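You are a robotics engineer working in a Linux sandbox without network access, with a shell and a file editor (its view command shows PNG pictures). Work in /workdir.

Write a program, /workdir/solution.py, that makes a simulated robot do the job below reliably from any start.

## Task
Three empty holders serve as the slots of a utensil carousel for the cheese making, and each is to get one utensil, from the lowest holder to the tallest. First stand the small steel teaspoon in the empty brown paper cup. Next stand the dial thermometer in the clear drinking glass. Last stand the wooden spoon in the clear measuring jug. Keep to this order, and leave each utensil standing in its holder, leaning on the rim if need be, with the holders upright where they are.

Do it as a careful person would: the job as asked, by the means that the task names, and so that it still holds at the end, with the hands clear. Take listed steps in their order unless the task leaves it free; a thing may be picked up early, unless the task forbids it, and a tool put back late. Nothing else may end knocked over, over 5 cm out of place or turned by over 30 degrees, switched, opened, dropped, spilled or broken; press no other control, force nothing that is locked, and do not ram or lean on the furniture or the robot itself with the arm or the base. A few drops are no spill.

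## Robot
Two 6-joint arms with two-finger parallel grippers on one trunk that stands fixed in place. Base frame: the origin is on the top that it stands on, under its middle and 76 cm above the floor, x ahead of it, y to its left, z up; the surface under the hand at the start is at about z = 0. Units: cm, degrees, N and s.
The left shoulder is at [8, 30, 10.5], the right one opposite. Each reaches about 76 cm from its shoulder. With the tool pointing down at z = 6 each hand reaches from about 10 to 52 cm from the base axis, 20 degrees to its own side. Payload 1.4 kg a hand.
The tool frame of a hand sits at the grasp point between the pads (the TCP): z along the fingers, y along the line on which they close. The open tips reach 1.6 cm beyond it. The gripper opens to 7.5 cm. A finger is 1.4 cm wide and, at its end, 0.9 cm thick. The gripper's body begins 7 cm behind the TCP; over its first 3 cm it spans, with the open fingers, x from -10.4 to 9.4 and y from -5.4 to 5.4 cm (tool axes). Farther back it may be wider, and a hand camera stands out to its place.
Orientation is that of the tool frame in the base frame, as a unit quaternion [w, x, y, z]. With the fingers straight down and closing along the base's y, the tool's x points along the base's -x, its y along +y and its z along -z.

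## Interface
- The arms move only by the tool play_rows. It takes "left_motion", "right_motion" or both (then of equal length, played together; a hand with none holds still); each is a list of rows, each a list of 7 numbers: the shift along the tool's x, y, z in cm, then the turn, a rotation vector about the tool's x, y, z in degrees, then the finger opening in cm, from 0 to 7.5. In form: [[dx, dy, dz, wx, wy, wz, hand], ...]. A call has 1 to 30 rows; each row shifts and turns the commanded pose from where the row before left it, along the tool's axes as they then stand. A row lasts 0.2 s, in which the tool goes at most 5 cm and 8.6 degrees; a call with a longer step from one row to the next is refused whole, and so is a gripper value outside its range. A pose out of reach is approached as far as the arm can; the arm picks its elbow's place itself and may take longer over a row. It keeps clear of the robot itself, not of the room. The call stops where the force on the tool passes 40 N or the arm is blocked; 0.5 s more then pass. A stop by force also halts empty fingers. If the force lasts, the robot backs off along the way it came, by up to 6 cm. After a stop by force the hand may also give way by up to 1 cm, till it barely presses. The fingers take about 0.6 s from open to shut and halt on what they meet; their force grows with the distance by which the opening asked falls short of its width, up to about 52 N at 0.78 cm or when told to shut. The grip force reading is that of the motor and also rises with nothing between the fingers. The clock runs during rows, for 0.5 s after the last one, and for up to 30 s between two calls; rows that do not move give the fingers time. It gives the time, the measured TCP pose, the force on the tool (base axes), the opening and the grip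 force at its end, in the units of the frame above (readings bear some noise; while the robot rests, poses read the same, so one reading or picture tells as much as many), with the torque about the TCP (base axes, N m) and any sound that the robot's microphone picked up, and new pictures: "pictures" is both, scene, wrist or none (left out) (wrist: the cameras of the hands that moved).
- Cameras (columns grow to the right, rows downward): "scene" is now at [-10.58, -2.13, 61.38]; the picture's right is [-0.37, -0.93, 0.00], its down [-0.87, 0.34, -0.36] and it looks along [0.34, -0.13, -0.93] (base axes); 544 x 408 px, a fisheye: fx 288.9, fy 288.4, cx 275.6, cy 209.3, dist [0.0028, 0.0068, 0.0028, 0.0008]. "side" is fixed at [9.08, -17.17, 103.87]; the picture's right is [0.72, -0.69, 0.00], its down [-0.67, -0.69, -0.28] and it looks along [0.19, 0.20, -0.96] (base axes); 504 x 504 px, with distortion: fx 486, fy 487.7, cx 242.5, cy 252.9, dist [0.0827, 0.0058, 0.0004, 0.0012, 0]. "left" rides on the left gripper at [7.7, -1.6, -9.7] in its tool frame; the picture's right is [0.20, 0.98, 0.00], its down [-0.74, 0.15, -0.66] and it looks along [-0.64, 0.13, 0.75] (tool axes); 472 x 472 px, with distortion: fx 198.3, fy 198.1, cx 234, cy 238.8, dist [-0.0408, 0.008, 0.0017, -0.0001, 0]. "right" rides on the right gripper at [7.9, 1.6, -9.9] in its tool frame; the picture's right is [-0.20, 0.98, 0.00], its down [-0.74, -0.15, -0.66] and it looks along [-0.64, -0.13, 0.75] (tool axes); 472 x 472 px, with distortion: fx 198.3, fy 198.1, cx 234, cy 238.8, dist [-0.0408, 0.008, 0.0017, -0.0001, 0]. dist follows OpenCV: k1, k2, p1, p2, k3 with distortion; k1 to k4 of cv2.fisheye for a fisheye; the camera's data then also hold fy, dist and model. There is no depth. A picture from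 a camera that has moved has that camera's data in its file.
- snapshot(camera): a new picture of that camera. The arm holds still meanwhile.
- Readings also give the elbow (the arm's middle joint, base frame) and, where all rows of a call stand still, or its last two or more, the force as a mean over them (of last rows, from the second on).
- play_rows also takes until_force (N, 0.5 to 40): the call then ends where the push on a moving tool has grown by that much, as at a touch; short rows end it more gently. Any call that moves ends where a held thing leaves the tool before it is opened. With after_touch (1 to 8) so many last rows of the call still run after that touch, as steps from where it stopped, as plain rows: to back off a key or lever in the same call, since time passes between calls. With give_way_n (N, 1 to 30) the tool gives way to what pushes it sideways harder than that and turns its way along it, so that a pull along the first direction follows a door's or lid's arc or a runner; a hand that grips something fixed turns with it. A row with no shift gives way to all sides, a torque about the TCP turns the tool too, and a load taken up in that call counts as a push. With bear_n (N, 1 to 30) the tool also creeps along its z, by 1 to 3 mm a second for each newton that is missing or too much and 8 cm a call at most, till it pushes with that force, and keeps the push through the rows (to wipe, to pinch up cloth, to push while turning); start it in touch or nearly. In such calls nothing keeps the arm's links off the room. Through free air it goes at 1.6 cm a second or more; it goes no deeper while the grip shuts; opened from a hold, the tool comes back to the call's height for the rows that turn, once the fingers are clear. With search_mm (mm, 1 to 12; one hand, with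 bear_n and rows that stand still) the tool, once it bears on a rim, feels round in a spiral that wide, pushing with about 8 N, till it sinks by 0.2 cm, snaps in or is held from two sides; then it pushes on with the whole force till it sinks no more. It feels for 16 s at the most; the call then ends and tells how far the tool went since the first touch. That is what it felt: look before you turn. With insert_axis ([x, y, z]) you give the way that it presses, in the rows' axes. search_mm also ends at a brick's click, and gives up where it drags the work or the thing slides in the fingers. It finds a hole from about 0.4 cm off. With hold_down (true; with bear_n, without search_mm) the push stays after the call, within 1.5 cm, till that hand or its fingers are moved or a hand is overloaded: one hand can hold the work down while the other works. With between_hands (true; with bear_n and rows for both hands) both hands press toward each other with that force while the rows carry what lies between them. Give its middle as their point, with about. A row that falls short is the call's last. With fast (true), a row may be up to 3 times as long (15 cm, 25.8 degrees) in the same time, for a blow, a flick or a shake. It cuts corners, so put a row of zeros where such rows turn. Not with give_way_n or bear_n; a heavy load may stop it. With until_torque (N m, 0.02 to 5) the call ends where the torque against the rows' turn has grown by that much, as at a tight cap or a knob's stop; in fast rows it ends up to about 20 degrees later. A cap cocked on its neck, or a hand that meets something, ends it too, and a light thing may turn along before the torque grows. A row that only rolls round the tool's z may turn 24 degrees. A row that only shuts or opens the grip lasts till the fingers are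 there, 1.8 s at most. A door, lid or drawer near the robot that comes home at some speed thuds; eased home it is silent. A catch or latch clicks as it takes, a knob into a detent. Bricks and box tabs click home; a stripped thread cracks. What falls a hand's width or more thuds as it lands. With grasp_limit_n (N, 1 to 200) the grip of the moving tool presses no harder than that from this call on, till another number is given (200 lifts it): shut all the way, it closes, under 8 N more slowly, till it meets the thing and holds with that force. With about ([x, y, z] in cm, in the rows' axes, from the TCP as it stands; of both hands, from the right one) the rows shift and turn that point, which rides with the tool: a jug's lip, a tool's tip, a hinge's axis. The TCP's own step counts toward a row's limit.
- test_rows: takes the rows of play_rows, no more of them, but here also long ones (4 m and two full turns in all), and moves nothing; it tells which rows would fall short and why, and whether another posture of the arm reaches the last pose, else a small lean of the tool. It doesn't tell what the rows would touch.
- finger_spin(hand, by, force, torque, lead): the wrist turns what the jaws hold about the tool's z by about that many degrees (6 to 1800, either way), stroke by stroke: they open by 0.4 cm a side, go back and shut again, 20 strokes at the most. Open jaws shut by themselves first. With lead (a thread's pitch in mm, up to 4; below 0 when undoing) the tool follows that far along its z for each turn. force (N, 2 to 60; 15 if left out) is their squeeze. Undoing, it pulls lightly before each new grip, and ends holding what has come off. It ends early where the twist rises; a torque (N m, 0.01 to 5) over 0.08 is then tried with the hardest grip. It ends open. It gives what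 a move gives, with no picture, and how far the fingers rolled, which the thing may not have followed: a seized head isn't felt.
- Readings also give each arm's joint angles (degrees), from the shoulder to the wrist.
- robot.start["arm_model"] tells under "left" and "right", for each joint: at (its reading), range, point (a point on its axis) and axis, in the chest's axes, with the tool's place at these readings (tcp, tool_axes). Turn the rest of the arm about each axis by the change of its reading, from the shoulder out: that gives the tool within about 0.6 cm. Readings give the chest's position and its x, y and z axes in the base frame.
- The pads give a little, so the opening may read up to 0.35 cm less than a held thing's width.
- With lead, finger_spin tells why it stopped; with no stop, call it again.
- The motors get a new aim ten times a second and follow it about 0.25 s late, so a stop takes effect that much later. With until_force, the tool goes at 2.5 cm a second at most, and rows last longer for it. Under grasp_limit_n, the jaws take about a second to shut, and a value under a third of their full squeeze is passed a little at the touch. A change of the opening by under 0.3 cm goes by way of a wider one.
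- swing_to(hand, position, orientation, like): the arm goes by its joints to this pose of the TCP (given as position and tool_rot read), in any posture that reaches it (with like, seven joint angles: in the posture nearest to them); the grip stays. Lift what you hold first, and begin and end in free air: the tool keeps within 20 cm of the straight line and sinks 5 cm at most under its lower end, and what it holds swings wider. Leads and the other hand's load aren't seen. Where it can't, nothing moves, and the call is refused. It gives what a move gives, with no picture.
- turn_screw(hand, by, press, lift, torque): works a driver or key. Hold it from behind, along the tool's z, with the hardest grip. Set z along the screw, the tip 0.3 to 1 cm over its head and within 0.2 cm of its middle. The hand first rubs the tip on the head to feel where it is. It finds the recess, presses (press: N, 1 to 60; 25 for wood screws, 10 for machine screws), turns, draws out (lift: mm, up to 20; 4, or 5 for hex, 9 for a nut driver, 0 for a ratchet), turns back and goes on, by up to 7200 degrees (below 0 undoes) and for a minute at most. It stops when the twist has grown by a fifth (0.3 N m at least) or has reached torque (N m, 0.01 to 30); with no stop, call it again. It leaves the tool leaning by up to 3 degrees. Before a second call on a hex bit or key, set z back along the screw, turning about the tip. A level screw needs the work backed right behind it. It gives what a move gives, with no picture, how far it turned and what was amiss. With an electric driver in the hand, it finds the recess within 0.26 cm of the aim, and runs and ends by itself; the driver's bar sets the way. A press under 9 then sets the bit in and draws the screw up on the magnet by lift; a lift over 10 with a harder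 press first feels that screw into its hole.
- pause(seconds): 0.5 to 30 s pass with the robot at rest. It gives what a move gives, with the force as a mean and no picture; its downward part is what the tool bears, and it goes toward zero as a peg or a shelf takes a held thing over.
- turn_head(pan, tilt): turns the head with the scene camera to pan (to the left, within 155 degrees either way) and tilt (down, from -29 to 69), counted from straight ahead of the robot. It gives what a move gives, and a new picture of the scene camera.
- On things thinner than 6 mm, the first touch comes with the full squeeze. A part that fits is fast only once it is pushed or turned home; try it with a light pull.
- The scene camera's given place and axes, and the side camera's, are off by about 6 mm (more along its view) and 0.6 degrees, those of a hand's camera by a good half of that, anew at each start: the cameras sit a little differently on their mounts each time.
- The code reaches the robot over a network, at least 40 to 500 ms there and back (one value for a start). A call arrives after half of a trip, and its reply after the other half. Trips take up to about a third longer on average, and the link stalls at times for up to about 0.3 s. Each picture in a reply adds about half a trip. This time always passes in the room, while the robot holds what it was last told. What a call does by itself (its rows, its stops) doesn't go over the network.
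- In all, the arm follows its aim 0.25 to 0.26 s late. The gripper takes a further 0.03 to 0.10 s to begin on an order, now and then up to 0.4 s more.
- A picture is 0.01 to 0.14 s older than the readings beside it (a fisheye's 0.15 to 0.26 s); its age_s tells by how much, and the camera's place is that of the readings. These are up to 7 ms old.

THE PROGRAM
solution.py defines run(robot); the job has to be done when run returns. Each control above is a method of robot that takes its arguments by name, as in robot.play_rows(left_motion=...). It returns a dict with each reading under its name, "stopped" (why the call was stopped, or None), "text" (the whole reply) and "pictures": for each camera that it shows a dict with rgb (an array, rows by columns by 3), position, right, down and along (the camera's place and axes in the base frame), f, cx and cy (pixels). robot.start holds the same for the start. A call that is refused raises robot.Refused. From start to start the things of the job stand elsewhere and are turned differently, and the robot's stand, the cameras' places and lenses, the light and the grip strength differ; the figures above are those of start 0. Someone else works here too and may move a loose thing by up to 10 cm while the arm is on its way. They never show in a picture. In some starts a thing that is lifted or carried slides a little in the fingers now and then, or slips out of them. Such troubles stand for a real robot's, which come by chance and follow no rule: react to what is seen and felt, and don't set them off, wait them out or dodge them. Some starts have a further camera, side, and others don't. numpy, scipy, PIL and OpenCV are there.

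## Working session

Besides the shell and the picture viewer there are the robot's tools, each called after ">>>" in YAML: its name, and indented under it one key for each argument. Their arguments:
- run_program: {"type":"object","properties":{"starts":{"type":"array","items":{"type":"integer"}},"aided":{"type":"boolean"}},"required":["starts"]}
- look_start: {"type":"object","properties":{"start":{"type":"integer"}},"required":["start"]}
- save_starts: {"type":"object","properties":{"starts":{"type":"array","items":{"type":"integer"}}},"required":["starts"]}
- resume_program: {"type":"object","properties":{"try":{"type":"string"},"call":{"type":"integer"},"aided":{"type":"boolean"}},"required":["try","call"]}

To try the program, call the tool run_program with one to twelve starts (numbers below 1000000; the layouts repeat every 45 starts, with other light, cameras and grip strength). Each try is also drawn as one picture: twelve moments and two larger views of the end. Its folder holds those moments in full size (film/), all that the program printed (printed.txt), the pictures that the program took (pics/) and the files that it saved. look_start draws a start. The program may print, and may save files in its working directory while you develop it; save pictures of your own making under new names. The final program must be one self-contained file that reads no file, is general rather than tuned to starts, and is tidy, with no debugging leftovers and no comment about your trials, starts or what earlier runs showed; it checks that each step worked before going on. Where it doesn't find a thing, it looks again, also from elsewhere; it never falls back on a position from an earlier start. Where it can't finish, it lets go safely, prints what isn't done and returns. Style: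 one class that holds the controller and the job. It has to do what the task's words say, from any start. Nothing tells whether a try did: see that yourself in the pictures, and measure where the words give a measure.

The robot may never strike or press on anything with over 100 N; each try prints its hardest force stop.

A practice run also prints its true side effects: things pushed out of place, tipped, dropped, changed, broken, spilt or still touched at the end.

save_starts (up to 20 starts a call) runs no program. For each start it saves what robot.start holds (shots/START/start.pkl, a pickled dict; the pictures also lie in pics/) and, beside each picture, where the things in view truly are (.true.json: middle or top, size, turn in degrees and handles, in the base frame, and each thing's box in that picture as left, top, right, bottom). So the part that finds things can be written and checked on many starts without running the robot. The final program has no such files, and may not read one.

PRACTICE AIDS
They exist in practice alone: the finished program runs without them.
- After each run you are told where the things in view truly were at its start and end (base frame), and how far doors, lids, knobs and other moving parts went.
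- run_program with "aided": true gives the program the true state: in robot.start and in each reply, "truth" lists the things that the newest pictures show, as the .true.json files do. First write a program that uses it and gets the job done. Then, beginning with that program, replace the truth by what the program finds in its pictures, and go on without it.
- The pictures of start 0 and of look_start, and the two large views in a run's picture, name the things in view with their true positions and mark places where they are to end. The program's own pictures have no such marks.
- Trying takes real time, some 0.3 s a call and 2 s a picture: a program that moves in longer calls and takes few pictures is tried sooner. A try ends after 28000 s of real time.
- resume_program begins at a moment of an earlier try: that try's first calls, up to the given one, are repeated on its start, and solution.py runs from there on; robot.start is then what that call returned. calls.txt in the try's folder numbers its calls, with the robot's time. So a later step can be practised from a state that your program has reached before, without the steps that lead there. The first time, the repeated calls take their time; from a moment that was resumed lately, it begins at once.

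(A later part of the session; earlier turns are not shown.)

```bash
cd /workdir/dev; cat p_see.py p_find.py; cut -c1-160 p_looks.py
```

```text
WORK_AREA = ((0, 64), (-62, 78))
CLUTTER_AREA, CLUTTER_HEIGHT = ((0, 80), (-80, 95)), 21
CLUTTER_CORNER = np.array([CLUTTER_AREA[0][0], CLUTTER_AREA[1][0], 0.5])
MOUNT_SPREAD = np.array([0.3, 0.3, 0.5, 0.35, 0.35, 0.35])
SOFTNESS = 0.7


def project(picture, points):
    """Pixel coordinates of points in the base frame."""
    axes = np.float32([picture["right"], picture["down"], picture["along"]])
    local = (np.float32(points) - np.float32(picture["position"])) @ axes.T
    off_axis = np.hypot(local[..., 0], local[..., 1]) + 1e-6
    angle = np.arctan2(off_axis, local[..., 2])
    k = [float(value) for value in picture.get("dist", [0] * 5)]
    if picture.get("model") != "fisheye":
        angle, k = np.tan(np.minimum(angle, 1.2)), [k[0], k[1], k[4], 0.0]
    square = angle * angle
    scale = angle * (1 + square * (k[0] + square * (k[1] + square * (k[2] + square * k[3])))) / off_axis
    focus = np.float32([picture["f"], picture.get("fy", picture["f"])])
    return local[..., :2] * scale[..., None] * focus + np.float32([picture["cx"] - 0.5, picture["cy"] - 0.5])


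def sample(image, pixels):
    """An image's values at rows of pixel coordinates; zero outside of it."""
    return cv2.remap(image, np.ascontiguousarray(pixels), None, cv2.INTER_LINEAR)


def table_grid(window, step, height):
    """Points at one height over a window ((x from, x to), (y from, y to)), as rows and columns."""
    xs, ys = (np.arange(low, high, step) for low, high in window)
    return np.stack(np.broadcast_arrays(xs[:, None], ys, height), -1)


def around(place, reach):
    return [(value - reach, value + reach) for value in place[:2]]


def shrunk(picture, factor):
    lens = {key: factor * picture.get(key, picture["f"]) for key in ("f", "fy", "cx", "cy")}
    return dict(picture, rgb=cv2.resize(picture["rgb"], None, fx=factor, fy=factor, interpolation=cv2.INTER_AREA), **lens)


def blur(image, sigma):
    return cv2.GaussianBlur(image, (0, 0), sigma)


def slope(image):
    """An image's gradient as complex numbers."""
    return (cv2.Sobel(image, -1, 1, 0) + 1j * cv2.Sobel(image, -1, 0, 1)) / 8


def clear_of(picture, centres, radii):
    """The pixels of a picture that these balls leave uncovered."""
    shown = np.ones(picture["rgb"].shape[:2], np.uint8)
    ahead = (centres - picture["position"]) @ picture["along"] > radii
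    for pixels in project(picture, ball_points(centres[ahead], 1.08 * radii[ahead])).reshape(-1, 26, 2):
        cv2.fillConvexPoly(shown, cv2.convexHull(np.int32(np.round(pixels))), 0)
    return shown


def study(picture, centres, radii):
    """A picture together with the cues for finding things; the balls of the robot hide parts of it."""
    shown = cv2.erode(np.uint8(blur(picture["rgb"], 2).max(2) > 5), np.ones((7, 7))) * clear_of(picture, centres, radii)
    logs = np.log(blur(np.float32(picture["rgb"]), SOFTNESS) + 8)
    warmth = logs[..., 0] - logs[..., 2]
    top = project(picture, table_grid(WORK_AREA, 1.0, 0.0))
    usual = np.percentile(sample(warmth, top)[sample(shown, top) > 0], 65)
    bare = np.float32(np.abs(warmth / usual - 1) < 0.3) * shown

    def over_table(image, reach):
        return image - (blur(image * bare, reach) + 1e-3 * np.median(image[bare > 0])) / (blur(bare, reach) + 1e-3)

    light, yellow = logs.mean(2), logs[..., 1] - (logs[..., 0] + logs[..., 2]) / 2
    tones = np.dstack([-over_table(warmth, 16) / usual, np.clip(10 * over_table(yellow, 10), -0.6, 0.6),
                       np.clip(over_table(light, 6), -0.5, 0.5)])
    shade, tint = slope(light) * SOFTNESS / 0.02, slope(warmth) * SOFTNESS / 0.014
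    edge = (shade ** 2 + tint ** 2) / (blur(np.abs(shade) ** 2 + np.abs(tint) ** 2, 2.5 * SOFTNESS) + 1)
    tint = tint / np.sqrt(blur(np.abs(tint) ** 2, 2.5 * SOFTNESS) + 1)
    lines = np.dstack([edge.real, edge.imag, tint.real, tint.imag])
    return dict(picture, shown=np.float32(shown), logs=logs,
                lines=np.float32(lines * shown[..., None]), tones=np.float32(tones * shown[..., None]))


def line_cues(view, starts, ends):
    """For short steps of an outline: how clearly an edge runs there, and how much cooler its left side is."""
    starts, ends = project(view, starts), project(view, ends)
    x, y = np.moveaxis(unit(ends - starts + 1e-6), -1, 0)
    cues = sample(view["lines"], (starts + ends) / 2)
    return (y * y - x * x) * cues[..., 0] - 2 * x * y * cues[..., 1], x * cues[..., 3] - y * cues[..., 2]


def cut_down(view, shown):
    """A view with only these pixels left in it."""
    return dict(view, shown=view["shown"] * shown, lines=view["lines"] * shown[..., None], tones=view["tones"] * shown[..., None])


def without(view, surfaces):
    """A view with things cut out of it, each given by points on its surface."""
    covered = np.zeros(view["shown"].shape, np.uint8)
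    for points in surfaces:
        cv2.fillConvexPoly(covered, cv2.convexHull(np.int32(project(view, points))), 1)
    return cut_down(view, 1 - cv2.dilate(covered, np.ones((7, 7))))


def changes(before, after, shift=(0.0, 0.0)):
    """A view of how much is new, apart from soft shadows and from things that moved by a shift in pixels."""
    shown = before["shown"] * after["shown"]
    moved = cv2.warpAffine(before["logs"], np.c_[np.eye(2), shift], shown.shape[::-1])
    amounts = []
    for change in (after["logs"] - before["logs"], after["logs"] - moved):
        shadows = cv2.medianBlur(np.uint8(np.clip(128.5 + 100 * change * shown[..., None], 0, 255)), 35) / np.float32(100) - 1.28
        amounts.append(np.sqrt(((change - shadows) ** 2).mean(2)))
    return dict(after, shown=cv2.erode(shown, np.ones((3, 3))), new=np.min(amounts, 0))


def utensil_pattern(name):
    """Samples of a lying utensil as complex numbers round its middle, for each of its parts.

    A part has points on the outline, the outline's direction there, points inside and points around.
    """
    spec = UTENSILS[name]
    along, half = np.transpose(spec["outline"])
    side = spec["length"] / 2 - along + 1j * half
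    corners = np.r_[side, side[::-1].conj(), side[0]]
    run = np.r_[0, np.cumsum(np.abs(np.diff(corners)))]
    loop = np.interp(np.linspace(0, run[-1], 81), run, corners)
    outline, steps = (loop[1:] + loop[:-1]) / 2, np.diff(loop)
    balls = utensil_balls(name, spec["length"] / 16)
    inside = spec["length"] / 2 + balls[:, 0] + 1j * balls[:, 1]
    ends = np.outer((-1, 1), spec["length"] / 2 + np.array([1.2, 1.6, 2.0])).ravel()
    beside = np.r_[(outline - 1.4j * steps / np.abs(steps))[::2], ends]
    borders = [look[0] for look in UTENSIL_LOOKS[name][1:]]
    edge, inner, outer = (np.digitize(spec["length"] / 2 - points.real, borders) for points in (outline, inside, beside))
    return [(outline[edge == part], np.degrees(np.angle(steps[edge == part])), inside[inner == part], beside[outer == part])
            for part in range(len(borders) + 1)]


def remoteness(places, window):
    """What is taken off the score of a match for lying far from the middle of a window."""
    return 0.01 * np.maximum(np.linalg.norm(places[..., :2] - np.mean(window, 1), axis=-1) - 30, 0)


def match_utensil(view, name, window, yaws, step, surround=1.0):
    """The score and the place (x, y, yaw) of the best match for a lying utensil within a window."""
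    rim = int((UTENSILS[name]["length"] / 2 + 2.5) / step) + 1
    parts = []
    for (_, height, *weights), pattern in zip(UTENSIL_LOOKS[name], utensil_pattern(name)):
        grid = table_grid(np.add(window, [-rim * step, rim * step]), step, height)
        edge, cooler = np.moveaxis([line_cues(view, grid - d, grid + d) for d in 0.1 * heading(np.arange(12) * 15)], 1, 0)
        cool, yellow, light = np.moveaxis(sample(view["tones"], project(view, grid)), -1, 0)
        parts.append((np.concatenate([weights[0] * edge + side * weights[1] * cooler for side in (1, -1)]),
                      weights[2] * yellow + weights[3] * light, weights[4] * np.clip(np.abs(cool) - 0.05, 0, 0.5), *pattern))
    grid = grid[rim:-rim, rim:-rim]
    remote = remoteness(grid, window)

    def mean(points, layers):
        total = np.zeros(grid.shape[:2], np.float32)
        for cell, layer in zip(np.round(points / step) + rim * (1 + 1j), layers):
            total += layer[int(cell.real):, int(cell.imag):][:len(total), :total.shape[1]]
        return total / len(points)

    matches = []
    for yaw in yaws:
        spin = np.exp(1j * np.radians(yaw))
        total = sum(mean(outline * spin, (lines[k] for k in np.int32(np.round((angles + yaw) / 15)) % 24))
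                    + mean(inside * spin, repeat(inner)) + surround * mean(beside * spin, repeat(outer))
                    for lines, inner, outer, outline, angles, inside, beside in parts) - remote
        matches.append((total.max(), *grid.reshape(-1, 3)[np.argmax(total), :2], yaw))
    score, *place = max(matches)
    return score, np.array(place)
# For each part of a lying utensil: where it begins, the height at which its outline is seen, and the weights of an
# edge there, a cooler inside, a yellower inside, a lighter inside and foreign tones around. A good match gives 1.
UTENSIL_LOOKS = {
    "teaspoon": [(0, 1.15, 0.21, 0.15, -0.28, -0.15, -1.0), (4.7, 1.3, 0.13, 0.03, 0.0, -0.12, -1.2),
                 (9.3, 0.65, 0.19, 0.03, -0.08, -0.24, -2.2)],
    "dial thermometer": [(0, 0.7, 0.22, 0.60, -0.69, -0.34, -1.8), (19.3, 1.15, 0.05, 0.25, -0.46, 0.0, -1.5)],
    "wooden spoon": [(0, 1.0, 0.26, -0.25, 1.35, 0.5, -2.2), (8.6, 0.6, 0.36, 0.0, 1.2, 0.25, -6.4)],
}
# For a holder: the weights of an edge and of a cooler inside at the far rim, the near rim, the sides and the foot,
# then those of the misfit of its tones in the mouth and on the wall.
HOLDER_LOOKS = {
    "paper cup": (0.16, -0.03, 0.24, -0.23, 0.12, 0.0, 0.16, -0.05, -0.45, -0.22),
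    "drinking glass": (0.42, -0.05, 0.22, 0.26, 0.11, 0.16, 0.16, 0.25, -0.98, -1.19),
    "measuring jug": (0.16, 0.12, 0.15, -0.16, 0.17, 0.31, 0.13, 0.1, -0.51, -0.63),
}
```

```bash
cd /workdir/dev; cat p_hold.py p_cal.py
```

```text
def holder_pattern(spec):
    """Samples of a holder seen along +x: its outlines as polylines, then points in its mouth and on its wall."""
    def on_cone(angles, rise, part=1.0):
        rise = np.reshape(rise, (-1, 1))
        return part * (spec["foot"] + (spec["rim"] - spec["foot"]) * rise) * heading(angles) + spec["height"] * rise * UP

    down = np.linspace(0.9, 0.1, 7)
    outlines = [on_cone(np.linspace(-103, 103, 15), 1), on_cone(np.linspace(103, 257, 12), 1), on_cone(103, down),
                on_cone(np.linspace(103, 257, 10), 0), on_cone(257, down[::-1])]
    mouth = on_cone(np.arange(0, 360, 45), 1, 0.55)
    wall = on_cone(np.tile([135, 165, 195, 225], 3), np.repeat([0.2, 0.45, 0.7], 4))
    return outlines, mouth, wall


def holder_cues(view, spec, centres):
    """For each place of a holder: how well its outlines and its tones are met."""
    away = centres - view["position"]
    axes = turn(2, np.degrees(np.arctan2(away[:, 1], away[:, 0]))).transpose(0, 2, 1)
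    outlines, mouth, wall = holder_pattern(spec)
    far, near, left, foot, right = (np.mean(line_cues(view, points[:, :-1], points[:, 1:]), -1)
                                    for points in (centres[:, None] + outline @ axes for outline in outlines))
    misfit = [np.minimum(np.abs(sample(view["tones"], project(view, centres[:, None] + points @ axes))[..., 0] - tone), 0.5).mean(1)
              for points, tone in zip((mouth, wall), spec["tones"])]
    return np.vstack([far, near, (left + right) / 2, foot, misfit]).T


def holder_scores(view, name, grid):
    return np.array([holder_cues(view, HOLDERS[name], row) for row in grid]) @ HOLDER_LOOKS[name]


def match_holder(view, name, window, step):
    """The score and the place (x, y, 0) of the best match for a holder within a window."""
    grid = table_grid(window, step, 0.0)
    scores = holder_scores(view, name, grid)
    return scores.max(), grid.reshape(-1, 3)[np.argmax(scores)]


def refine(view, name, place):
    """The score and the place of the best match for a thing close to a place."""
    if name in UTENSILS:
        return match_utensil(view, name, around(place, 1.0), place[2] + np.arange(-4, 4.1, 0.5), 0.12)
    return match_holder(view, name, around(place, 1.0), 0.1)


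def locate_holder(view, name):
    """The score and the place of the best match for a holder in the whole work area."""
    return refine(view, name, match_holder(view, name, WORK_AREA, 0.4)[1])


def locate_utensil(view, name, middle):
    """The score and the place of the best match for a lying utensil; it is expected in front of the holders' middle."""
    window = (0, 56), (middle[1] - 72, middle[1] + 72)
    score, place = refine(view, name, match_utensil(view, name, window, np.arange(0, 360, 3.0), 0.35)[1])
    return score - remoteness(place, window), place


def shift_of(before, after, name, place):
    """How strongly two views suggest that a thing has left its place, or has turned up near it."""
    if name in UTENSILS:
        return refine(before, name, place)[0] - refine(after, name, place)[0]
    grid = table_grid(around(place, 11.25), 0.45, 0.0)
    old, new = holder_scores(before, name, grid), holder_scores(after, name, grid)
    there = np.linalg.norm(grid - place, axis=-1) < 1.5
    return (old - maximum_filter(new, 5))[there].max() + (new - maximum_filter(old, 5)).max()


def possible_handles(view, centre):
    """Points on the jug's handle in all directions that the view leaves open. The handle shows as a pale bar."""
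    yaws = np.arange(0, 360, 5.0)
    handles = jug_handle(centre, yaws)

    def coolness(shift):
        pixels = project(view, handles[:, 2:] + shift)
        return np.where(sample(view["shown"], pixels) > 0.99, sample(view["tones"], pixels)[..., 0], np.nan)

    bare = np.all([np.abs(coolness(out * heading(yaws)[:, None])) < 0.05 for out in (-0.5, 0, 0.5)], 0).any(1)
    aside = 1.3 * unit(np.cross(centre - view["position"], UP))
    bar = np.nan_to_num(np.clip(coolness(0) - np.maximum(coolness(aside), coolness(-aside)), -0.1, 0.15)).mean(1)
    return handles[bar > 0.08 if bar.max() > 0.1 else ~bare].reshape(-1, 3)


def clutter_distances(view, known, extra):
    """Distances, on a grid of 1 cm, from whatever else may stand on the table, and from some extra points.

    A spot counts as taken for most of the way up to where the view shows bare table, or a known thing, behind it.
    """
    foreign = np.uint8(blur(np.abs(view["tones"][..., 0]), 1.2) > 0.1)
    foreign = cv2.morphologyEx(foreign, cv2.MORPH_CLOSE, np.ones((5, 5)))
    foreign = cv2.morphologyEx(foreign * np.uint8(without(view, known)["shown"]), cv2.MORPH_OPEN, np.ones((5, 5)))
    layers = [sample(foreign | (view["shown"] < min(z, 1)), project(view, table_grid(CLUTTER_AREA, 1.0, 1.4 * z + 0.5)))
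              for z in range(CLUTTER_HEIGHT)]
    solid = np.pad(np.logical_and.accumulate(np.dstack(layers), 2), ((0, 0), (0, 0), (0, 12)))
    solid[tuple(np.int32(np.round(extra - CLUTTER_CORNER)).T)] = True
    return distance_transform_edt(~solid) - 0.5


def rod_evidence(view, name, ends, axes):
    """For poses of a utensil: the apparent length (cm) over which a new rod shows there, less that over which none does."""
    spec = UTENSILS[name]
    along = np.arange(0.2, spec["length"], 0.4)
    points = ends[:, None] - along[:, None] * axes[:, None, :, 0]
    aside = np.cross(unit(points - view["position"]), axes[:, None, :, 0])
    apparent = 0.4 * np.linalg.norm(aside, axis=-1)
    aside = unit(aside) * (np.interp(along, *np.transpose(spec["outline"]))[:, None] + 0.6)
    left, middle, right = (project(view, points + side * aside) for side in (-1, 0, 1))
    new = np.minimum(view["new"] / spec["contrast"], 1)
    ridge = sample(new, middle) - (sample(new, left) + sample(new, right)) / 2 - 0.25
    return (apparent * ridge * sample(view["shown"], middle)).sum(1)


def best_fit(score, spread, random):
    """The numbers with the highest score, sought in ever narrower clouds that start round zero."""
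    cloud = random.normal(0, spread, (4000, len(spread))) * random.choice([0.3, 1.0], (4000, len(spread)))
    for scale in (0.15, 0.1, 0.05, 0.02):
        best = cloud[np.argsort(score(cloud))[-int(300 * scale):]]
        cloud = np.vstack([best, random.choice(best, 800) + random.normal(0, np.multiply(scale, spread), (800, len(spread)))])
    return cloud[np.argmax(score(cloud))]


def slipped(grip, slips):
    """Grips after slips: shifts along the utensil's axes (cm), then turns about its y and z (degrees)."""
    return grip[0] + slips[..., :3], turn(2, -slips[..., 4]) @ turn(1, -slips[..., 3]) @ grip[1]


def seen_slip(view, name, position, tool, grip, random):
    """How a held utensil has slipped in the fingers, and the evidence for it. It mostly slides and pivots downward."""
    overhang = -grip[0][0] - UTENSILS[name]["balance"]
    down = np.array([4.0, 0.7, 0.7, 40 if overhang > -2 else 10, 3.0])
    up = np.array([1.2, 0.7, 0.7, 40 if overhang < 2 else 10, 3.0])

    def evidence(slips):
        return rod_evidence(view, name, *held_pose(position, tool, slipped(grip, slips)))

    def score(slips):
        rarity = ((slips / np.where(slips < 0, down, up)) ** 2).sum(1) / 2
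        rarity += 0.7 * np.log1p((slips[:, [0, 3]] / [1.0, 4.0]) ** 2).sum(1)
        return evidence(slips) - 0.3 * rarity

    slip = best_fit(score, [2.0, 0.8, 0.8, 25, 4], random)
    return slip, evidence(slip[None])[0]


def seen_leaning(view, name, centre, random):
    """The pose, from the holder's middle, in which a utensil shows best in its holder, and the evidence for it."""
    holder = STEPS[name]

    def poses(numbers):
        foothold = numbers[:, 0] + 1j * numbers[:, 1]
        return leaning(holder, numbers[:, 2], foothold / np.maximum(np.abs(foothold) / (HOLDERS[holder]["foot"] - 0.5), 1))

    def evidence(numbers):
        ends, axes = poses(numbers)
        return rod_evidence(view, name, centre + ends, axes)

    numbers = best_fit(evidence, [4, 4, 180], random)[None]
    return [part[0] for part in poses(numbers)], evidence(numbers)[0]


def remounted(picture, error):
    """A picture whose camera is shifted (cm) and turned (degrees) about its own axes."""
    axes = np.array([picture["right"], picture["down"], picture["along"]], float)
    right, down, along = Rotation.from_rotvec(error[3:], degrees=True).as_matrix().T @ axes
    return dict(picture, position=picture["position"] + error[:3] @ axes, right=right, down=down, along=along)


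def mount_error(picture):
    """How the head's camera sits on its mount, told from the inner ends of the plates under the arms."""
    view = study(picture, np.zeros((0, 3)), np.zeros(0))
    shifts = table_grid(around((0, 0), 3.5), 0.08, 0.0).reshape(-1, 1, 3)
    corners = np.array([(3.4, 5.5, 0), (3.4, 9.4, 0), (2.8, 10, 0), (-2.8, 10, 0), (-3.4, 9.4, 0), (-3.4, 5.5, 0)])
    marks = []
    for foot in FOOT.values():
        outline = foot + [-0.1, 0, 0.5] - np.sign(foot[1]) * np.linspace(corners[:-1], corners[1:], 4, axis=1)
        starts, ends = outline[:, :-1].reshape(-1, 3), outline[:, 1:].reshape(-1, 3)
        fit = np.sum(line_cues(view, shifts + starts, shifts + ends), 0).mean(1)
        if fit.max() > 1.2:
            marks.append((outline[2].mean(0), project(view, outline[2].mean(0) + shifts[np.argmax(fit), 0])))

    def misfit(error):
        misses = [(project(remounted(view, error), mark) - pixel) / 0.3 for mark, pixel in marks]
        return np.concatenate(misses + [error / MOUNT_SPREAD])

    return least_squares(misfit, np.full(6, 0.1), diff_step=0.1).x
```

```bash
cd /workdir/dev; sed -n 1,330p p_job.py
```

```text
PARK = np.array([4.0, -42, 100, 18, 0, 0])
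HEAD_TILT = 55
LIFTS = (17.0, 9.5, 4.0)
CRUISE_FLOOR = 13.0
RIM_CLEARANCE = 4.0
ROLLS = (0, -20, 20, -45, 45, -70, 70, -100, 100)
REGRIP_COST = 3.0
SURE, LIKELY = 0.72, 0.58
STANDING = 0.9
ALARM = 0.45
ATTEMPTS = 20


class UtensilJob:
    """Finds the things, plans and moves both arms, and checks each step."""

    def __init__(self, robot):
        self.robot = robot
        self.now = robot.start
        self.random = np.random.default_rng(0)
        self.opening = {hand: 7.5 for hand in HANDS}
        self.stand = ball_points(*stand_balls())
        self.mount = np.zeros(6)
        self.pan = 0.0
        self.view = None
        self.where = {}
        self.standing = {}
        self.clutter = np.full((1, 1, 1), 20.0)
        self.held = None
        self.misses, self.blocked = [], []
        self.alarm, self.calm = 0.0, ALARM

    # Readings

    def joints(self, hand):
        reading = np.array(self.now[hand + "_joint angles"])[[0, 1, 3, 4, 5, 6]]
        return (reading - [0, 0, 0, 0, 90, 0]) * SENSE[hand]

    def pose(self, hand):
        w, x, y, z = self.now[hand + "_tool_rot"]
        return np.array(self.now[hand + "_position"], float), Rotation.from_quat([x, y, z, w]).as_matrix()

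    def carried(self, hand):
        """The balls of a hand, and of what it holds, in the tool's frame."""
        load = self.held[1:] if self.held and self.held[0] == hand else ()
        return carried_balls(hand, self.now[hand + "_grip_width"], *load)

    def holds(self, hand, name):
        thinnest, thickest = UTENSILS[name]["held"]
        return thinnest < self.now[hand + "_grip_width"] < thickest

    # The room

    def surface(self, name):
        """Points on a thing where it was last seen."""
        if name in HOLDERS:
            return cone_points(self.where[name], HOLDERS[name])
        if name not in self.standing:
            return utensil_points(name, *lying(name, self.where[name]))
        end, axes = self.standing[name]
        return utensil_points(name, self.where[STEPS[name]] + end, axes)

    def things(self, without=None):
        """Points on the robot's stand and on the things of the job."""
        return np.vstack([self.stand] + [self.surface(name) for name in [*self.where, *self.standing] if name != without])

    def obstacles(self, hand, without=None):
        """A search tree over points on everything known that this hand has to keep clear of."""
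        other = HANDS[1 - HANDS.index(hand)]
        arm = ball_points(*arm_balls(other, self.joints(other), self.carried(other)))
        return cKDTree(np.vstack([self.things(without), arm]))

    def clutter_gaps(self, centres, radii):
        return map_coordinates(self.clutter, np.moveaxis(centres - CLUTTER_CORNER, -1, 0), order=1, mode="nearest") - radii

    # Choice of grips and poses

    def rate(self, hand, poses, carried, tree, wanted, grounded=0):
        """The cost of each candidate, given as a list of (positions, axes) that it has to pass."""
        solved = [inverse(hand, *pose) for pose in poses]
        spare = np.min([margin for _, margin in solved], 0)
        cost = np.where(spare > 2, (np.maximum(11 - spare, 0) / 5) ** 2, np.inf)
        crowding = np.zeros((2, len(cost)))
        wanted = np.r_[wanted, np.full(LINK_BALLS, 3.0)]
        for q, _ in solved:
            live = np.isfinite(cost)
            centres, radii = arm_balls(hand, q[live], carried)
            gaps = free_space(centres, radii, tree, grounded)
            cost[live] += np.where(gaps.min(-1) > 0.2, 0, np.inf)
            lacks = [(wanted - gaps).max(-1), (wanted - self.clutter_gaps(centres, radii))[:, :-SELF_LINKS].max(-1)]
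            crowding[:, live] = np.maximum(crowding[:, live], lacks)
        return cost + crowding[0] ** 2 + 0.4 * crowding[1] ** 2

    def rate_picks(self, hand, name, grip, places, tree):
        position, tool = tool_pose(*lying(name, places), grip)
        carried = hand_balls(hand, UTENSILS[name]["opening"])
        wanted = np.where(np.arange(len(carried)) < TIP_BALLS, 1.8, 3.0)
        poses = [(position, tool)] + [raised(hand, position, tool, lift) for lift in LIFTS[::-1]]
        return self.rate(hand, poses, carried, tree, wanted, TIP_BALLS + 6)

    def rate_leanings(self, name, azimuth):
        """The cost of a utensil coming to rest in the way of the others and of their holders."""
        end, axes = leaning(STEPS[name], azimuth)
        tops = self.where[STEPS[name]] + end - UTENSILS[name]["length"] * axes[..., 0]

        def crowding(points, wanted, dimensions):
            return np.maximum(wanted - cKDTree(points[:, :dimensions]).query(tops[:, :dimensions])[0], 0) ** 2

        cost = np.zeros(len(tops))
        for other in set(STEPS) - {name}:
            if other in self.standing:
                cost += crowding(self.surface(other), 7, 3) / 4
            elif tops[0, 2] > CRUISE_FLOOR:
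                cost += crowding(self.where[STEPS[other]][None], 16, 2) / 10
                cost += crowding(self.surface(other), 12, 2) / 25 if other in self.where else 0
        return cost

    def rate_sight(self, hand, name, end, axes, grip):
        """The cost of the head seeing a held utensil, the plane in which it pivots, or its holder badly."""
        eye, (position, tool) = self.view["position"], tool_pose(end, axes, grip)
        arm = arm_balls(hand, inverse(hand, position, tool)[0], hand_balls(hand, 1.5))
        shaft = end[:, None] - np.array([-1.5, 0, 1.5, 3, 5])[:, None] * axes[:, None, :, 0]
        wall = cone_points(self.where[STEPS[name]], HOLDERS[STEPS[name]], 6.0)
        edge_on = np.maximum(1 - np.abs((tool[..., 1] * unit(end - eye)).sum(-1)) / 0.6, 0)
        overhang = min(abs(grip[0][0] + UTENSILS[name]["balance"]) / 3, 1)
        return 6 * hidden_share(eye, shaft, *arm) + 2.5 * hidden_share(eye, wall, *arm) + (1 + 2 * overhang) * edge_on

    def best_insertion(self, hand, name, grip, tree):
        """The cost of the best way into a utensil's holder, the axes of the utensil, and its working end above and inside."""
        utensil, holder, centre = UTENSILS[name], HOLDERS[STEPS[name]], self.where[STEPS[name]]
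        azimuths = np.arange(0, 360, 12.0)
        azimuth, lean, roll = np.reshape(np.meshgrid(azimuths, utensil["leans"], ROLLS, indexing="ij"), (3, -1))
        run = np.tan(np.radians(lean))[:, None]
        axes = utensil_frame(unit(run * heading(azimuth) - UP), roll)
        depth = holder["height"] - holder["floor"] - utensil["drop"]
        foothold = (depth * run - holder["rim"] + utensil["slack"]) * heading(azimuth)
        inside = centre + foothold + (holder["height"] - depth) * UP
        above = centre + foothold / 2 + (holder["height"] + RIM_CLEARANCE) * UP
        poses = [tool_pose(end, axes, grip) for end in (inside, (inside + above) / 2, above)]
        carried = carried_balls(hand, 1.5, name, grip)
        wanted = np.where(np.arange(len(carried)) < len(hand_balls(hand, 0)), 3.0, 0.8)
        cost = self.rate(hand, poses, carried, tree, wanted) + (roll / 70) ** 2
        cost += np.repeat(self.rate_leanings(name, azimuths), len(cost) // len(azimuths))
        for tool in self.blocked:
            cost += 2.0 * ((poses[0][1] * tool).sum((1, 2)) > 2.8)
        live = np.isfinite(cost)
        cost[live] += self.rate_sight(hand, name, above[live], axes[live], grip)
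        best = np.argmin(cost)
        return cost[best], axes[best], above[best], inside[best]

    def room(self, name, end, axes):
        """The gap from a utensil, lying in each of these poses, to anything beside or over it."""
        balls = utensil_balls(name, 2.0)
        centres = end[:, None] + balls[:, :3] @ np.swapaxes(axes, 1, 2)
        gaps = [cKDTree(self.things(name)[:, :2]).query(centres[..., :2])[0]]
        gaps += [np.linalg.norm((centres - self.where[holder])[..., :2], axis=-1) - spec["rim"] for holder, spec in HOLDERS.items()]
        gaps += [self.clutter_gaps(centres + height * UP, 0) for height in (0, 5)]
        return (np.array(gaps) - balls[:, 3]).min((0, 2))

    def free_places(self, name):
        """Places on the table with room for a utensil, and the cost of having little of it."""
        places = np.mgrid[12:45:4, -60:61:5, 0:360:30].reshape(3, -1).T.astype(float)
        room = self.room(name, *lying(name, places))
        return places[room > 1.5], 0.2 * np.maximum(5.5 - room[room > 1.5], 0)

    def rate_option(self, name, option, tree):
        """The cost of taking a utensil from where it lies, with regard to the ways that have missed it before."""
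        hand, approach, grip, _ = option
        here = self.where[name][None]
        cost = self.rate_picks(hand, name, approach, here, tree)[0]
        if np.isfinite(cost):
            room = self.room(name, *held_pose(*tool_pose(*lying(name, here), approach), grip))[0]
            cost += (4 * min(room + 0.3, 0)) ** 2 if room > 0 or np.allclose(approach[1], grip[1]) else np.inf
        for missed in self.misses:
            alike = np.trace(approach[1].T @ missed.approach[1]) > 2.9
            cost += (hand == missed.hand) * (1 + 2 * alike) + 1.5 * (abs(grip[0][0] - missed.grip[0][0]) < 1.2)
        return cost

    def choose(self, name):
        """The way to take a utensil, and a place to lay it down first where none leads well into the holder."""
        trees = {hand: self.obstacles(hand, name) for hand in HANDS}
        options = grip_options(name)
        pick = np.array([self.rate_option(name, option, trees[option.hand]) for option in options])
        setting = np.array([cost + self.best_insertion(hand, name, grip, trees[hand])[0] for hand, _, grip, cost in options])
        cost, choice = (pick + setting).min(), (options[np.argmin(pick + setting)], None)
        if pick.min() > 2 * REGRIP_COST:
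            further = grip_options(name, tight=True)
            options += further
            pick = np.r_[pick, [self.rate_option(name, option, trees[option.hand]) for option in further]]
            setting = np.r_[setting, np.full(len(further), np.inf)]
        if cost > setting.min() + pick.min() + REGRIP_COST:
            places, tightness = self.free_places(name)
            pick += [0.4 * option.cost for option in options]
            useful = np.flatnonzero((setting < setting.min() + 1.5) | (pick < pick.min() + 1.5))
            there = np.array([self.rate_picks(options[k].hand, name, options[k].grip, places, trees[options[k].hand]) for k in useful])
            first, second = pick[useful, None] + there, there + setting[useful, None]
            total = first.min(0) + second.min(0) + tightness + REGRIP_COST
            total += 0.01 * np.linalg.norm((places - self.where[name])[:, :2], axis=1)
            best = np.argmin(total)
            if total[best] < cost:
                cost, choice = total[best], (options[useful[np.argmin(first[:, best])]], places[best])
        self.note("choose", cost=cost, pick=pick.min(), setting=setting.min(), direct=(pick + setting).min())
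        if not np.isfinite(cost):
            raise RuntimeError(f"no hand can bring the {name} into the {STEPS[name]}")
        return choice

    # Paths

    def route(self, hand, goal, climb):
        """A joint path to a goal whose free space grows by climb for each cm from either end; None if there is none."""
        carried, tree = self.carried(hand), self.obstacles(hand)
        ends = np.array([self.joints(hand), goal])

        def room(q):
            centres, radii = arm_balls(hand, q, carried)
            outer = np.arange(len(radii)) < len(radii) - SELF_LINKS
            loose = np.where(outer, [self.clutter_gaps(centres, radii), centres[..., 2] - radii - CRUISE_FLOOR], 9)
            return centres, np.concatenate([[free_space(centres, radii, tree)], loose if climb > 0 else loose[:0]])

        def line(a, b):
            return np.linspace(a, b, int(np.abs(b - a).max() / 2) + 2)

        def clear(a, b):
            q = line(a, b)
            centres, gaps = room(q)
            gone = np.linalg.norm(centres[:, None] - end_centres, axis=-1)
            needed = np.minimum((np.minimum(end_gaps, 3)[:, None] - 0.3 + climb * gone).min(2), 4.0)
            wrist = forward(hand, q)[0][3] - FOOT[hand]
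            return (gaps >= needed).all() and ((wrist * heading(q[:, 0])).sum(1) > NEAREST_WRIST).all()

        end_centres, end_gaps = room(ends)
        if clear(*ends):
            return line(*ends)
        low = np.maximum(ends.min(0) - [25, 45, 35, 45, 35, 45], LIMITS[:, 0] + 3)
        high = np.minimum(ends.max(0) + [25, 25, 35, 35, 35, 45], LIMITS[:, 1] - 3)
        branches = [[[ends[0]]], [[ends[1]]]]
        for attempt in range(1500):
            mine, theirs = branches[attempt % 2], branches[1 - attempt % 2]
            aim = self.random.uniform(low, high)
            near = min(mine, key=lambda path: np.linalg.norm(path[-1] - aim))
            step = near[-1] + (aim - near[-1]) * min(1, self.random.uniform(8, 50) / np.linalg.norm(aim - near[-1]))
            if clear(near[-1], step):
                mine.append(near + [step])
                meet = min(theirs, key=lambda path: np.linalg.norm(path[-1] - step))
                if clear(step, meet[-1]):
                    path = (mine[-1] + meet[::-1])[::-1 if attempt % 2 else 1]
                    break
        else:
            return None
        path = np.vstack([line(a, b)[:-1] for a, b in zip(path, path[1:])] + [ends[1:]])
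        for _ in range(60):
            i, j = np.sort(self.random.integers(len(path), size=2))
            if j - i > 3 and clear(path[i], path[j]):
                path = np.vstack([path[:i], line(path[i], path[j]), path[j + 1:]])
        return path

    # Motion

    def rows_along(self, hand, positions, tools, stride):
        """Rows that lead from the present pose through closely spaced poses, easing in and out."""
        here, axes = self.pose(hand)
        positions, tools = np.vstack([here, positions]), Rotation.from_matrix(np.vstack([axes[None], tools]))
        steps = np.maximum(np.linalg.norm(np.diff(positions, axis=0), axis=1),
                           np.degrees((tools[:-1].inv() * tools[1:]).magnitude()) / 1.72)
        along = np.r_[0, np.cumsum(steps + 1e-6)]
        count = int(np.ceil(along[-1] / stride)) + 1
        pace = np.minimum(np.minimum(np.arange(count), np.arange(count)[::-1]) + 1, 2)
        marks = np.minimum(np.r_[0, np.cumsum(pace)] / pace.sum() * along[-1], along[-1])
        positions = np.stack([np.interp(marks, along, column) for column in positions.T], 1)
        tools = Slerp(along, tools)(marks)
        shifts = tools[:-1].inv().apply(np.diff(positions, axis=0))
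        turns = (tools[:-1].inv() * tools[1:]).as_rotvec(degrees=True)
        return np.c_[shifts, turns, np.full(count, self.opening[hand])]

    def play(self, hand, rows, **options):
        """Play rows; tells whether they ran to their end."""
        for first in range(0, len(rows), 30):
            self.now = self.robot.play_rows(**{hand + "_motion": np.asarray(rows[first:first + 30]).tolist()}, **options)
            if self.held and not self.holds(*self.held[:2]):
                self.release(**options)
                return False
            if self.now["stopped"]:
                return False
        return True

    def slide(self, hand, position, tool, stride=2.0, **options):
        """Move the tool in a straight line; tells whether it got there."""
        ran = self.play(hand, self.rows_along(hand, position[None], tool[None], stride), **options)
        return ran and np.linalg.norm(self.pose(hand)[0] - position) < 1.5

    def travel(self, hand, goal):
        """Move the arm to a posture along a planned path."""
        for climb in (0.2, 0.05, 0.0):
            path = self.route(hand, goal, climb)
            if path is not None:
                centres, _, tools = forward(hand, path[1:])
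                return self.play(hand, self.rows_along(hand, centres[-1], tools, 3.0 if self.held else 4.0))
        raise RuntimeError(f"the {hand} arm has no clear way")

    def set_fingers(self, hand, opening, **options):
        self.opening[hand] = opening
        return self.play(hand, [[0, 0, 0, 0, 0, 0, opening]], **options)

    def release(self, **options):
        (hand, name, _), self.held = self.held, None
        self.set_fingers(hand, UTENSILS[name]["opening"], **options)

    def rise(self, hand):
        """Lift a hand straight up, above the holders."""
        position, tool = self.pose(hand)
        return position[2] > LIFTS[0] or self.slide(hand, *raised(hand, position, tool, LIFTS[0] + 1.5 - position[2]))

    def park(self, hand, swing=0):
        """Fold an arm up and out of the head's view."""
        goal = (PARK + [swing, 0, 0, 0, 0, 0]) * [-SENSE[hand][0], 1, 1, 1, 1, 1]
        for _ in range(3):
            if np.abs(self.joints(hand) - goal).max() < 8 or self.travel(hand, goal):
                return
        raise RuntimeError(f"the {hand} arm is held up")

    def touch_down(self, hand, position, tool):
        """Lower the fingertips until they meet the table; tells whether that happened at the expected height."""
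        if not self.slide(hand, position + 1.0 * UP, tool, 1.5):
            return False
        self.slide(hand, position - 1.5 * UP, tool, 0.3, until_force=7)
        return self.pose(hand)[0][2] < position[2] + 1.2

    # Looking
```

```bash
cd /workdir/dev; sed -n 331,700p p_job.py; cat p_dev.py
```

```text
    def view_of(self, picture):
        balls = [stand_balls()]
        balls += [arm_balls(hand, self.joints(hand), hand_balls(hand, self.now[hand + "_grip_width"])) for hand in HANDS]
        return study(picture, *(np.concatenate(part) for part in zip(*balls)))

    def look(self, hand="left", pictures="scene"):
        """Take new pictures with the robot at rest; gives the head's view."""
        self.set_fingers(hand, self.opening[hand], pictures=pictures)
        return self.view_of(remounted(self.now["pictures"]["scene"], self.mount))

    def past_load(self, view):
        """A view without the utensil that is being held."""
        if self.held is None:
            return view
        hand, name, grip = self.held
        return without(view, [utensil_points(name, *held_pose(*self.pose(hand), grip))])

    def wrist_view(self, hand):
        """The hand's last picture, at about the scale at which the head sees the table."""
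        picture = self.now["pictures"][hand]
        position, tool = self.pose(hand)
        balls = hand_balls(hand, self.now[hand + "_grip_width"])[:-len(CAMERA)]
        picture = shrunk(picture, min(1.0, 5.5 * picture["position"][2] / picture["f"]))
        return study(picture, position + balls[:, :3] @ tool.T, balls[:, 3])

    def turn_head(self, pan):
        self.now = self.robot.turn_head(pan=float(pan), tilt=HEAD_TILT)

    def other_views(self):
        """Views from elsewhere, for things that the head's usual view doesn't show."""
        for pan in (30, -20):
            self.turn_head(self.pan + pan)
            yield self.look()
        self.turn_head(self.pan)
        for swing in (30, -25):
            for hand in HANDS:
                self.park(hand, swing)
            yield self.look()
        if "side" in self.robot.start["pictures"]:
            yield self.view_of(self.robot.snapshot(camera="side")["pictures"]["side"])

    def find(self, view, name):
        """The score and the place of the best match for a holder, or for a utensil lying on the table."""
        view = self.past_load(view)
        score, place = refine(view, name, self.where[name]) if name in self.where else (0, None)
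        if score < SURE + 0.1:
            if name in HOLDERS:
                score, place = locate_holder(view, name)
            else:
                others = [other for other in self.where if other != name] + list(self.standing)
                score, place = locate_utensil(without(view, map(self.surface, others)), name, self.where["drinking glass"])
        self.note("find", name=name, score=score, place=place)
        confirmed = name in self.where and np.linalg.norm((place - self.where[name])[:2]) < 1.5
        return score + 0.15 * confirmed, place

    def seek(self, name):
        """Note where a thing is, looking from elsewhere if it neither shows clearly nor stands in a holder."""
        score, place = self.find(self.view, name)
        if score < SURE and name not in self.standing:
            for view in self.other_views():
                score, place = max((score, place), self.find(view, name), key=lambda match: match[0])
                if score > SURE:
                    break
            self.turn_head(self.pan)
            self.view = self.clear_view()
        if score > (SURE if name in self.standing else LIKELY):
            self.where[name] = place
            self.standing.pop(name, None)
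        elif name in HOLDERS:
            raise RuntimeError(f"the {name} is nowhere to be seen")
        else:
            self.where.pop(name, None)

    def clear_view(self):
        for hand in HANDS:
            self.park(hand)
        return self.look()

    def check_standing(self, name, before, old_centre):
        """Note whether, and how, a utensil that has left the hand shows in its holder, which was empty before."""
        centre, rim = self.where[STEPS[name]], HOLDERS[STEPS[name]]["height"] * UP
        shift = project(self.view, centre + rim) - project(self.view, old_centre + rim)
        pose, evidence = seen_leaning(changes(before, self.view, shift), name, centre, self.random)
        self.note("standing", name=name, evidence=evidence, end=centre + pose[0], axis=pose[1][:, 0])
        self.standing.pop(name, None)
        if evidence > STANDING:
            self.standing[name] = pose

    def survey(self, taken=None):
        """Park the arms and find the holders, the utensils, and what else is in the way; taken has left the table."""
        before, old = self.view, dict(self.where)
        self.view = self.clear_view()
        for name in HOLDERS:
            self.seek(name)
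        if taken and not self.held:
            self.check_standing(taken, before, old[STEPS[taken]])
        for name in reversed(UTENSILS):
            if not (self.held and name == taken):
                self.seek(name)
        if all(np.linalg.norm((self.where.get(name, np.inf) - place)[:2]) < 1.5 for name, place in old.items()):
            self.calm = self.alarm + 0.1 if self.alarm > self.calm else self.calm
        self.alarm = 0.0
        known = [self.surface(name) for name in [*self.where, *self.standing]]
        handles = possible_handles(self.view, self.where["measuring jug"])
        self.clutter = clutter_distances(self.past_load(self.view), known, handles)

    def disturbed(self, view, names):
        """Whether one of these things seems to have been moved since the last survey."""
        view = self.past_load(view)
        views = cut_down(self.view, view["shown"]), cut_down(view, self.view["shown"])
        shifts = [shift_of(*views, name, self.where[name]) for name in names]
        self.note("shifts", names=names, shifts=shifts)
        self.alarm = max(shifts)
        return self.alarm > self.calm

    def line_up(self, hand, name, place, grip):
        """A lying utensil's place as the hand's camera has it, shifted only across its length; None if it is gone."""
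        score, seen = match_utensil(self.wrist_view(hand), name, around(place, 3.0), place[2] + np.arange(-10, 10.1), 0.15, 0.0)
        reach = UTENSILS[name]["length"] / 2 + grip[0][0]
        spot, across = place + reach * heading(place[2]), heading(seen[2] + 90)
        spot += across * ((seen - spot) @ across)
        self.note("line_up", score=score, seen=seen, place=place)
        return np.r_[(spot - reach * heading(seen[2]))[:2], seen[2]] if score > 0.3 else None

    # Steps

    def come_down(self, hand, name, place, grip):
        """Approach a place on the table in legs, looking before each; gives the place to touch down at, or None."""
        empty = self.held is None
        for lift in LIFTS:
            pose = raised(hand, *tool_pose(*lying(name, place), grip), lift)
            if not (self.travel(hand, inverse(hand, *pose)[0]) if lift == LIFTS[0] else self.slide(hand, *pose)):
                return None
            if self.disturbed(self.look(hand, "both"), [*HOLDERS, name] if empty else [*HOLDERS]):
                return None
            if empty and lift != LIFTS[0]:
                place = self.line_up(hand, name, place, grip)
                if place is None:
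                    return None
        return place

    def pick_up(self, name, option):
        """Take a lying utensil and lift it; tells whether the fingers got hold of it."""
        hand, approach, grip, _ = option
        self.opening[hand] = UTENSILS[name]["opening"]
        place, taken = self.come_down(hand, name, self.where[name], approach), False
        if place is not None:
            position, tool = tool_pose(*lying(name, place), approach)
            self.slide(hand, *raised(hand, position, tool, LIFTS[-1]))
            if self.touch_down(hand, position, tool) and not self.disturbed(self.look(hand), [name]):
                self.play(hand, [[*(-0.4 * UP @ tool), 0, 0, 0, self.opening[hand]]])
                shut = any(self.set_fingers(hand, 0.0, grasp_limit_n=UTENSILS[name]["squeeze"]) for _ in range(3))
                taken = shut and self.holds(hand, name)
                self.note("gripped", name=name, hand=hand, target=position)
                if taken:
                    self.view = without(self.view, [self.surface(name)])
                    del self.where[name]
                    self.held = hand, name, grip
                    self.slide(hand, *raised(hand, position, tool, LIFTS[-1]), 1.5)
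                else:
                    self.set_fingers(hand, UTENSILS[name]["opening"])
        if not taken and self.alarm <= self.calm:
            self.misses.append(option)
        self.rise(hand)
        return taken

    def lay_down(self, place=None):
        """Lay the held utensil at a place on the table, or else at one of the easiest."""
        hand, name, grip = self.held
        if place is None:
            places, tightness = self.free_places(name)
            cost = tightness + self.rate_picks(hand, name, grip, places, self.obstacles(hand)) + self.random.random(len(places))
            if not np.isfinite(cost).any():
                raise RuntimeError(f"there is no place to lay the {name} down")
            place = places[np.argmin(cost)]
        if self.come_down(hand, name, place, grip) is not None:
            self.touch_down(hand, *tool_pose(*lying(name, place), grip))
            if self.held:
                self.release()
        self.rise(hand)

    def aim(self):
        """Bring the held utensil over its holder, allowing for how the head sees it hang.

        Gives its axes and its working end above and inside the holder, or None if that has to be begun anew.
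        """
        hand, name, grip = self.held
        way = None
        for _ in range(6):
            if way is None:
                cost, *way = self.best_insertion(hand, name, grip, self.obstacles(hand))
                self.note("insertion", cost=cost, way=way)
                if not np.isfinite(cost):
                    break
                if not self.travel(hand, inverse(hand, *tool_pose(way[1], way[0], grip))[0]):
                    return None
            view = self.look(hand)
            if not self.held:
                return None
            slip, evidence = seen_slip(changes(self.view, view), name, *self.pose(hand), grip, self.random)
            self.note("slip", slip=slip, evidence=evidence)
            self.held = hand, name, slipped(grip, slip)
            if self.disturbed(view, [*HOLDERS]):
                self.held = hand, name, grip
                return None
            grip = self.held[2]
            position, tool = tool_pose(way[1], way[0], grip)
            miss = np.linalg.norm(held_pose(*self.pose(hand), grip)[0] - way[1])
            if abs(slip[3]) > 8 or miss > 3.5 or inverse(hand, *tool_pose(way[2], way[0], grip))[1] < 1:
                way = None
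            elif not self.slide(hand, position, tool, 1.0):
                self.blocked.append(tool)
                return None
            elif miss < 1.3:
                return way
        self.lay_down()

    def set_in(self):
        """Stand the held utensil in its holder, unless something turns out to be amiss."""
        way = self.aim()
        if way is None:
            return
        (hand, name, grip), (axes, above, inside) = self.held, way
        position, tool = tool_pose(inside, axes, grip)
        if self.slide(hand, position + 2.0 * UP, tool, 1.2):
            self.slide(hand, position, tool, 0.5, until_force=8)
            self.note("inside", name=name, hand=hand, target=position, end=inside, axes=axes)
            if not self.disturbed(self.look(hand), [STEPS[name]]):
                self.held = None
        if self.held:
            self.blocked.append(tool)
            self.slide(hand, *tool_pose(above, axes, grip))
            return
        self.set_fingers(hand, 1.8)
        self.set_fingers(hand, 4.5)
        position, tool = self.pose(hand)
        self.slide(hand, position - 4 * tool[:, 2] + 1.0 * UP, tool)
        self.standing[name] = leaning(STEPS[name], np.degrees(np.arctan2(axes[1, 0], axes[0, 0])))

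    def begin(self):
        """Clear the view, learn how the head's camera sits, and turn it to the middle of the holders."""
        for hand in HANDS:
            self.rise(hand)
            self.park(hand)
        self.turn_head(0)
        self.look()
        self.mount = mount_error(self.now["pictures"]["scene"])
        self.survey()
        self.pan = 0.8 * np.degrees(np.arctan2(self.where["drinking glass"][1], 55))
        self.turn_head(self.pan)

    def work(self):
        """Go through the steps in their order; each try at one ends with a survey that tells how things stand."""
        self.begin()
        self.survey()
        for _ in range(ATTEMPTS):
            name = next((name for name in STEPS if name not in self.standing), None)
            if name is None:
                return
            taken, place = self.held is not None, None
            if not taken:
                if name not in self.where:
                    raise RuntimeError(f"the {name} is nowhere to be seen")
                option, place = self.choose(name)
                taken = self.pick_up(name, option)
            if self.held and place is not None:
                self.lay_down(place)
            elif self.held:
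                self.set_in()
            self.survey(name if taken else None)
            if name in self.standing:
                self.misses, self.blocked, self.calm = [], [], ALARM
        raise RuntimeError("too many attempts have failed")

    def let_go(self):
        """Lay down what is held, and take the hands away."""
        for _ in range(3):
            if self.held:
                self.calm = np.inf
                self.lay_down()
        for hand in HANDS:
            self.rise(hand)
            self.park(hand)

    def note(self, tag, **values):
        pass

    def run(self):
        for stage in (self.work, self.let_go):
            try:
                stage()
            except (RuntimeError, self.robot.Refused) as reason:
                print(f"Stopped: {reason}.")
        for name, holder in STEPS.items():
            if name not in self.standing:
                print(f"Not done: the {name} does not stand in the {holder}.")


def run(robot):
    UtensilJob(robot).run()


class Dev(UtensilJob):
    def __init__(self, robot):
        super().__init__(robot)
        self.log = []

    def note(self, tag, **values):
        self.log.append(dict(tag=tag, now={k: v for k, v in self.now.items() if k not in ("pictures", "text")}, held=self.held, **values))

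    def play(self, hand, rows, **options):
        had = self.held
        ok = super().play(hand, rows, **options)
        if had: self.note("carry", w=self.now[had[0] + "_grip_width"], g=self.now[had[0] + "_grip_force"])
        if not ok and "until_force" not in options:
            print("STOP", self.now["clock"], self.now["stopped"], had and had[1], self.now[hand + "_grip_width"])
        return ok

    def release(self, **options):
        self.note("release", w=self.now[self.held[0] + "_grip_width"], g=self.now[self.held[0] + "_grip_force"])
        super().release(**options)

    def look(self, hand="left", pictures="scene"):
        view = super().look(hand, pictures)
        import sys
        self.note("look", hand=hand, pictures=self.now["pictures"], caller=sys._getframe(1).f_code.co_name, mount=self.mount, where=dict(self.where))
        return view

    def slide(self, hand, position, tool, *a, **k):
        ok = super().slide(hand, position, tool, *a, **k)
        p, R = self.pose(hand)
        self.note("slide", miss=p - position, turn=Rotation.from_matrix(R @ tool.T).as_rotvec(degrees=True), force="until_force" in k, ok=ok)
        return ok

    def disturbed(self, view, names):
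        d = super().disturbed(view, names)
        if d: print("disturbed", self.now["clock"], [n[:4] for n in names], np.round(self.log[-1]["shifts"], 2))
        return d


def run(robot):
    import pickle, time
    job = Dev(robot)
    try:
        job.run()
    finally:
        print("clock", job.now["clock"], "cpu", round(time.process_time()))
        pickle.dump(job.log, open("log.pkl", "wb"))
```

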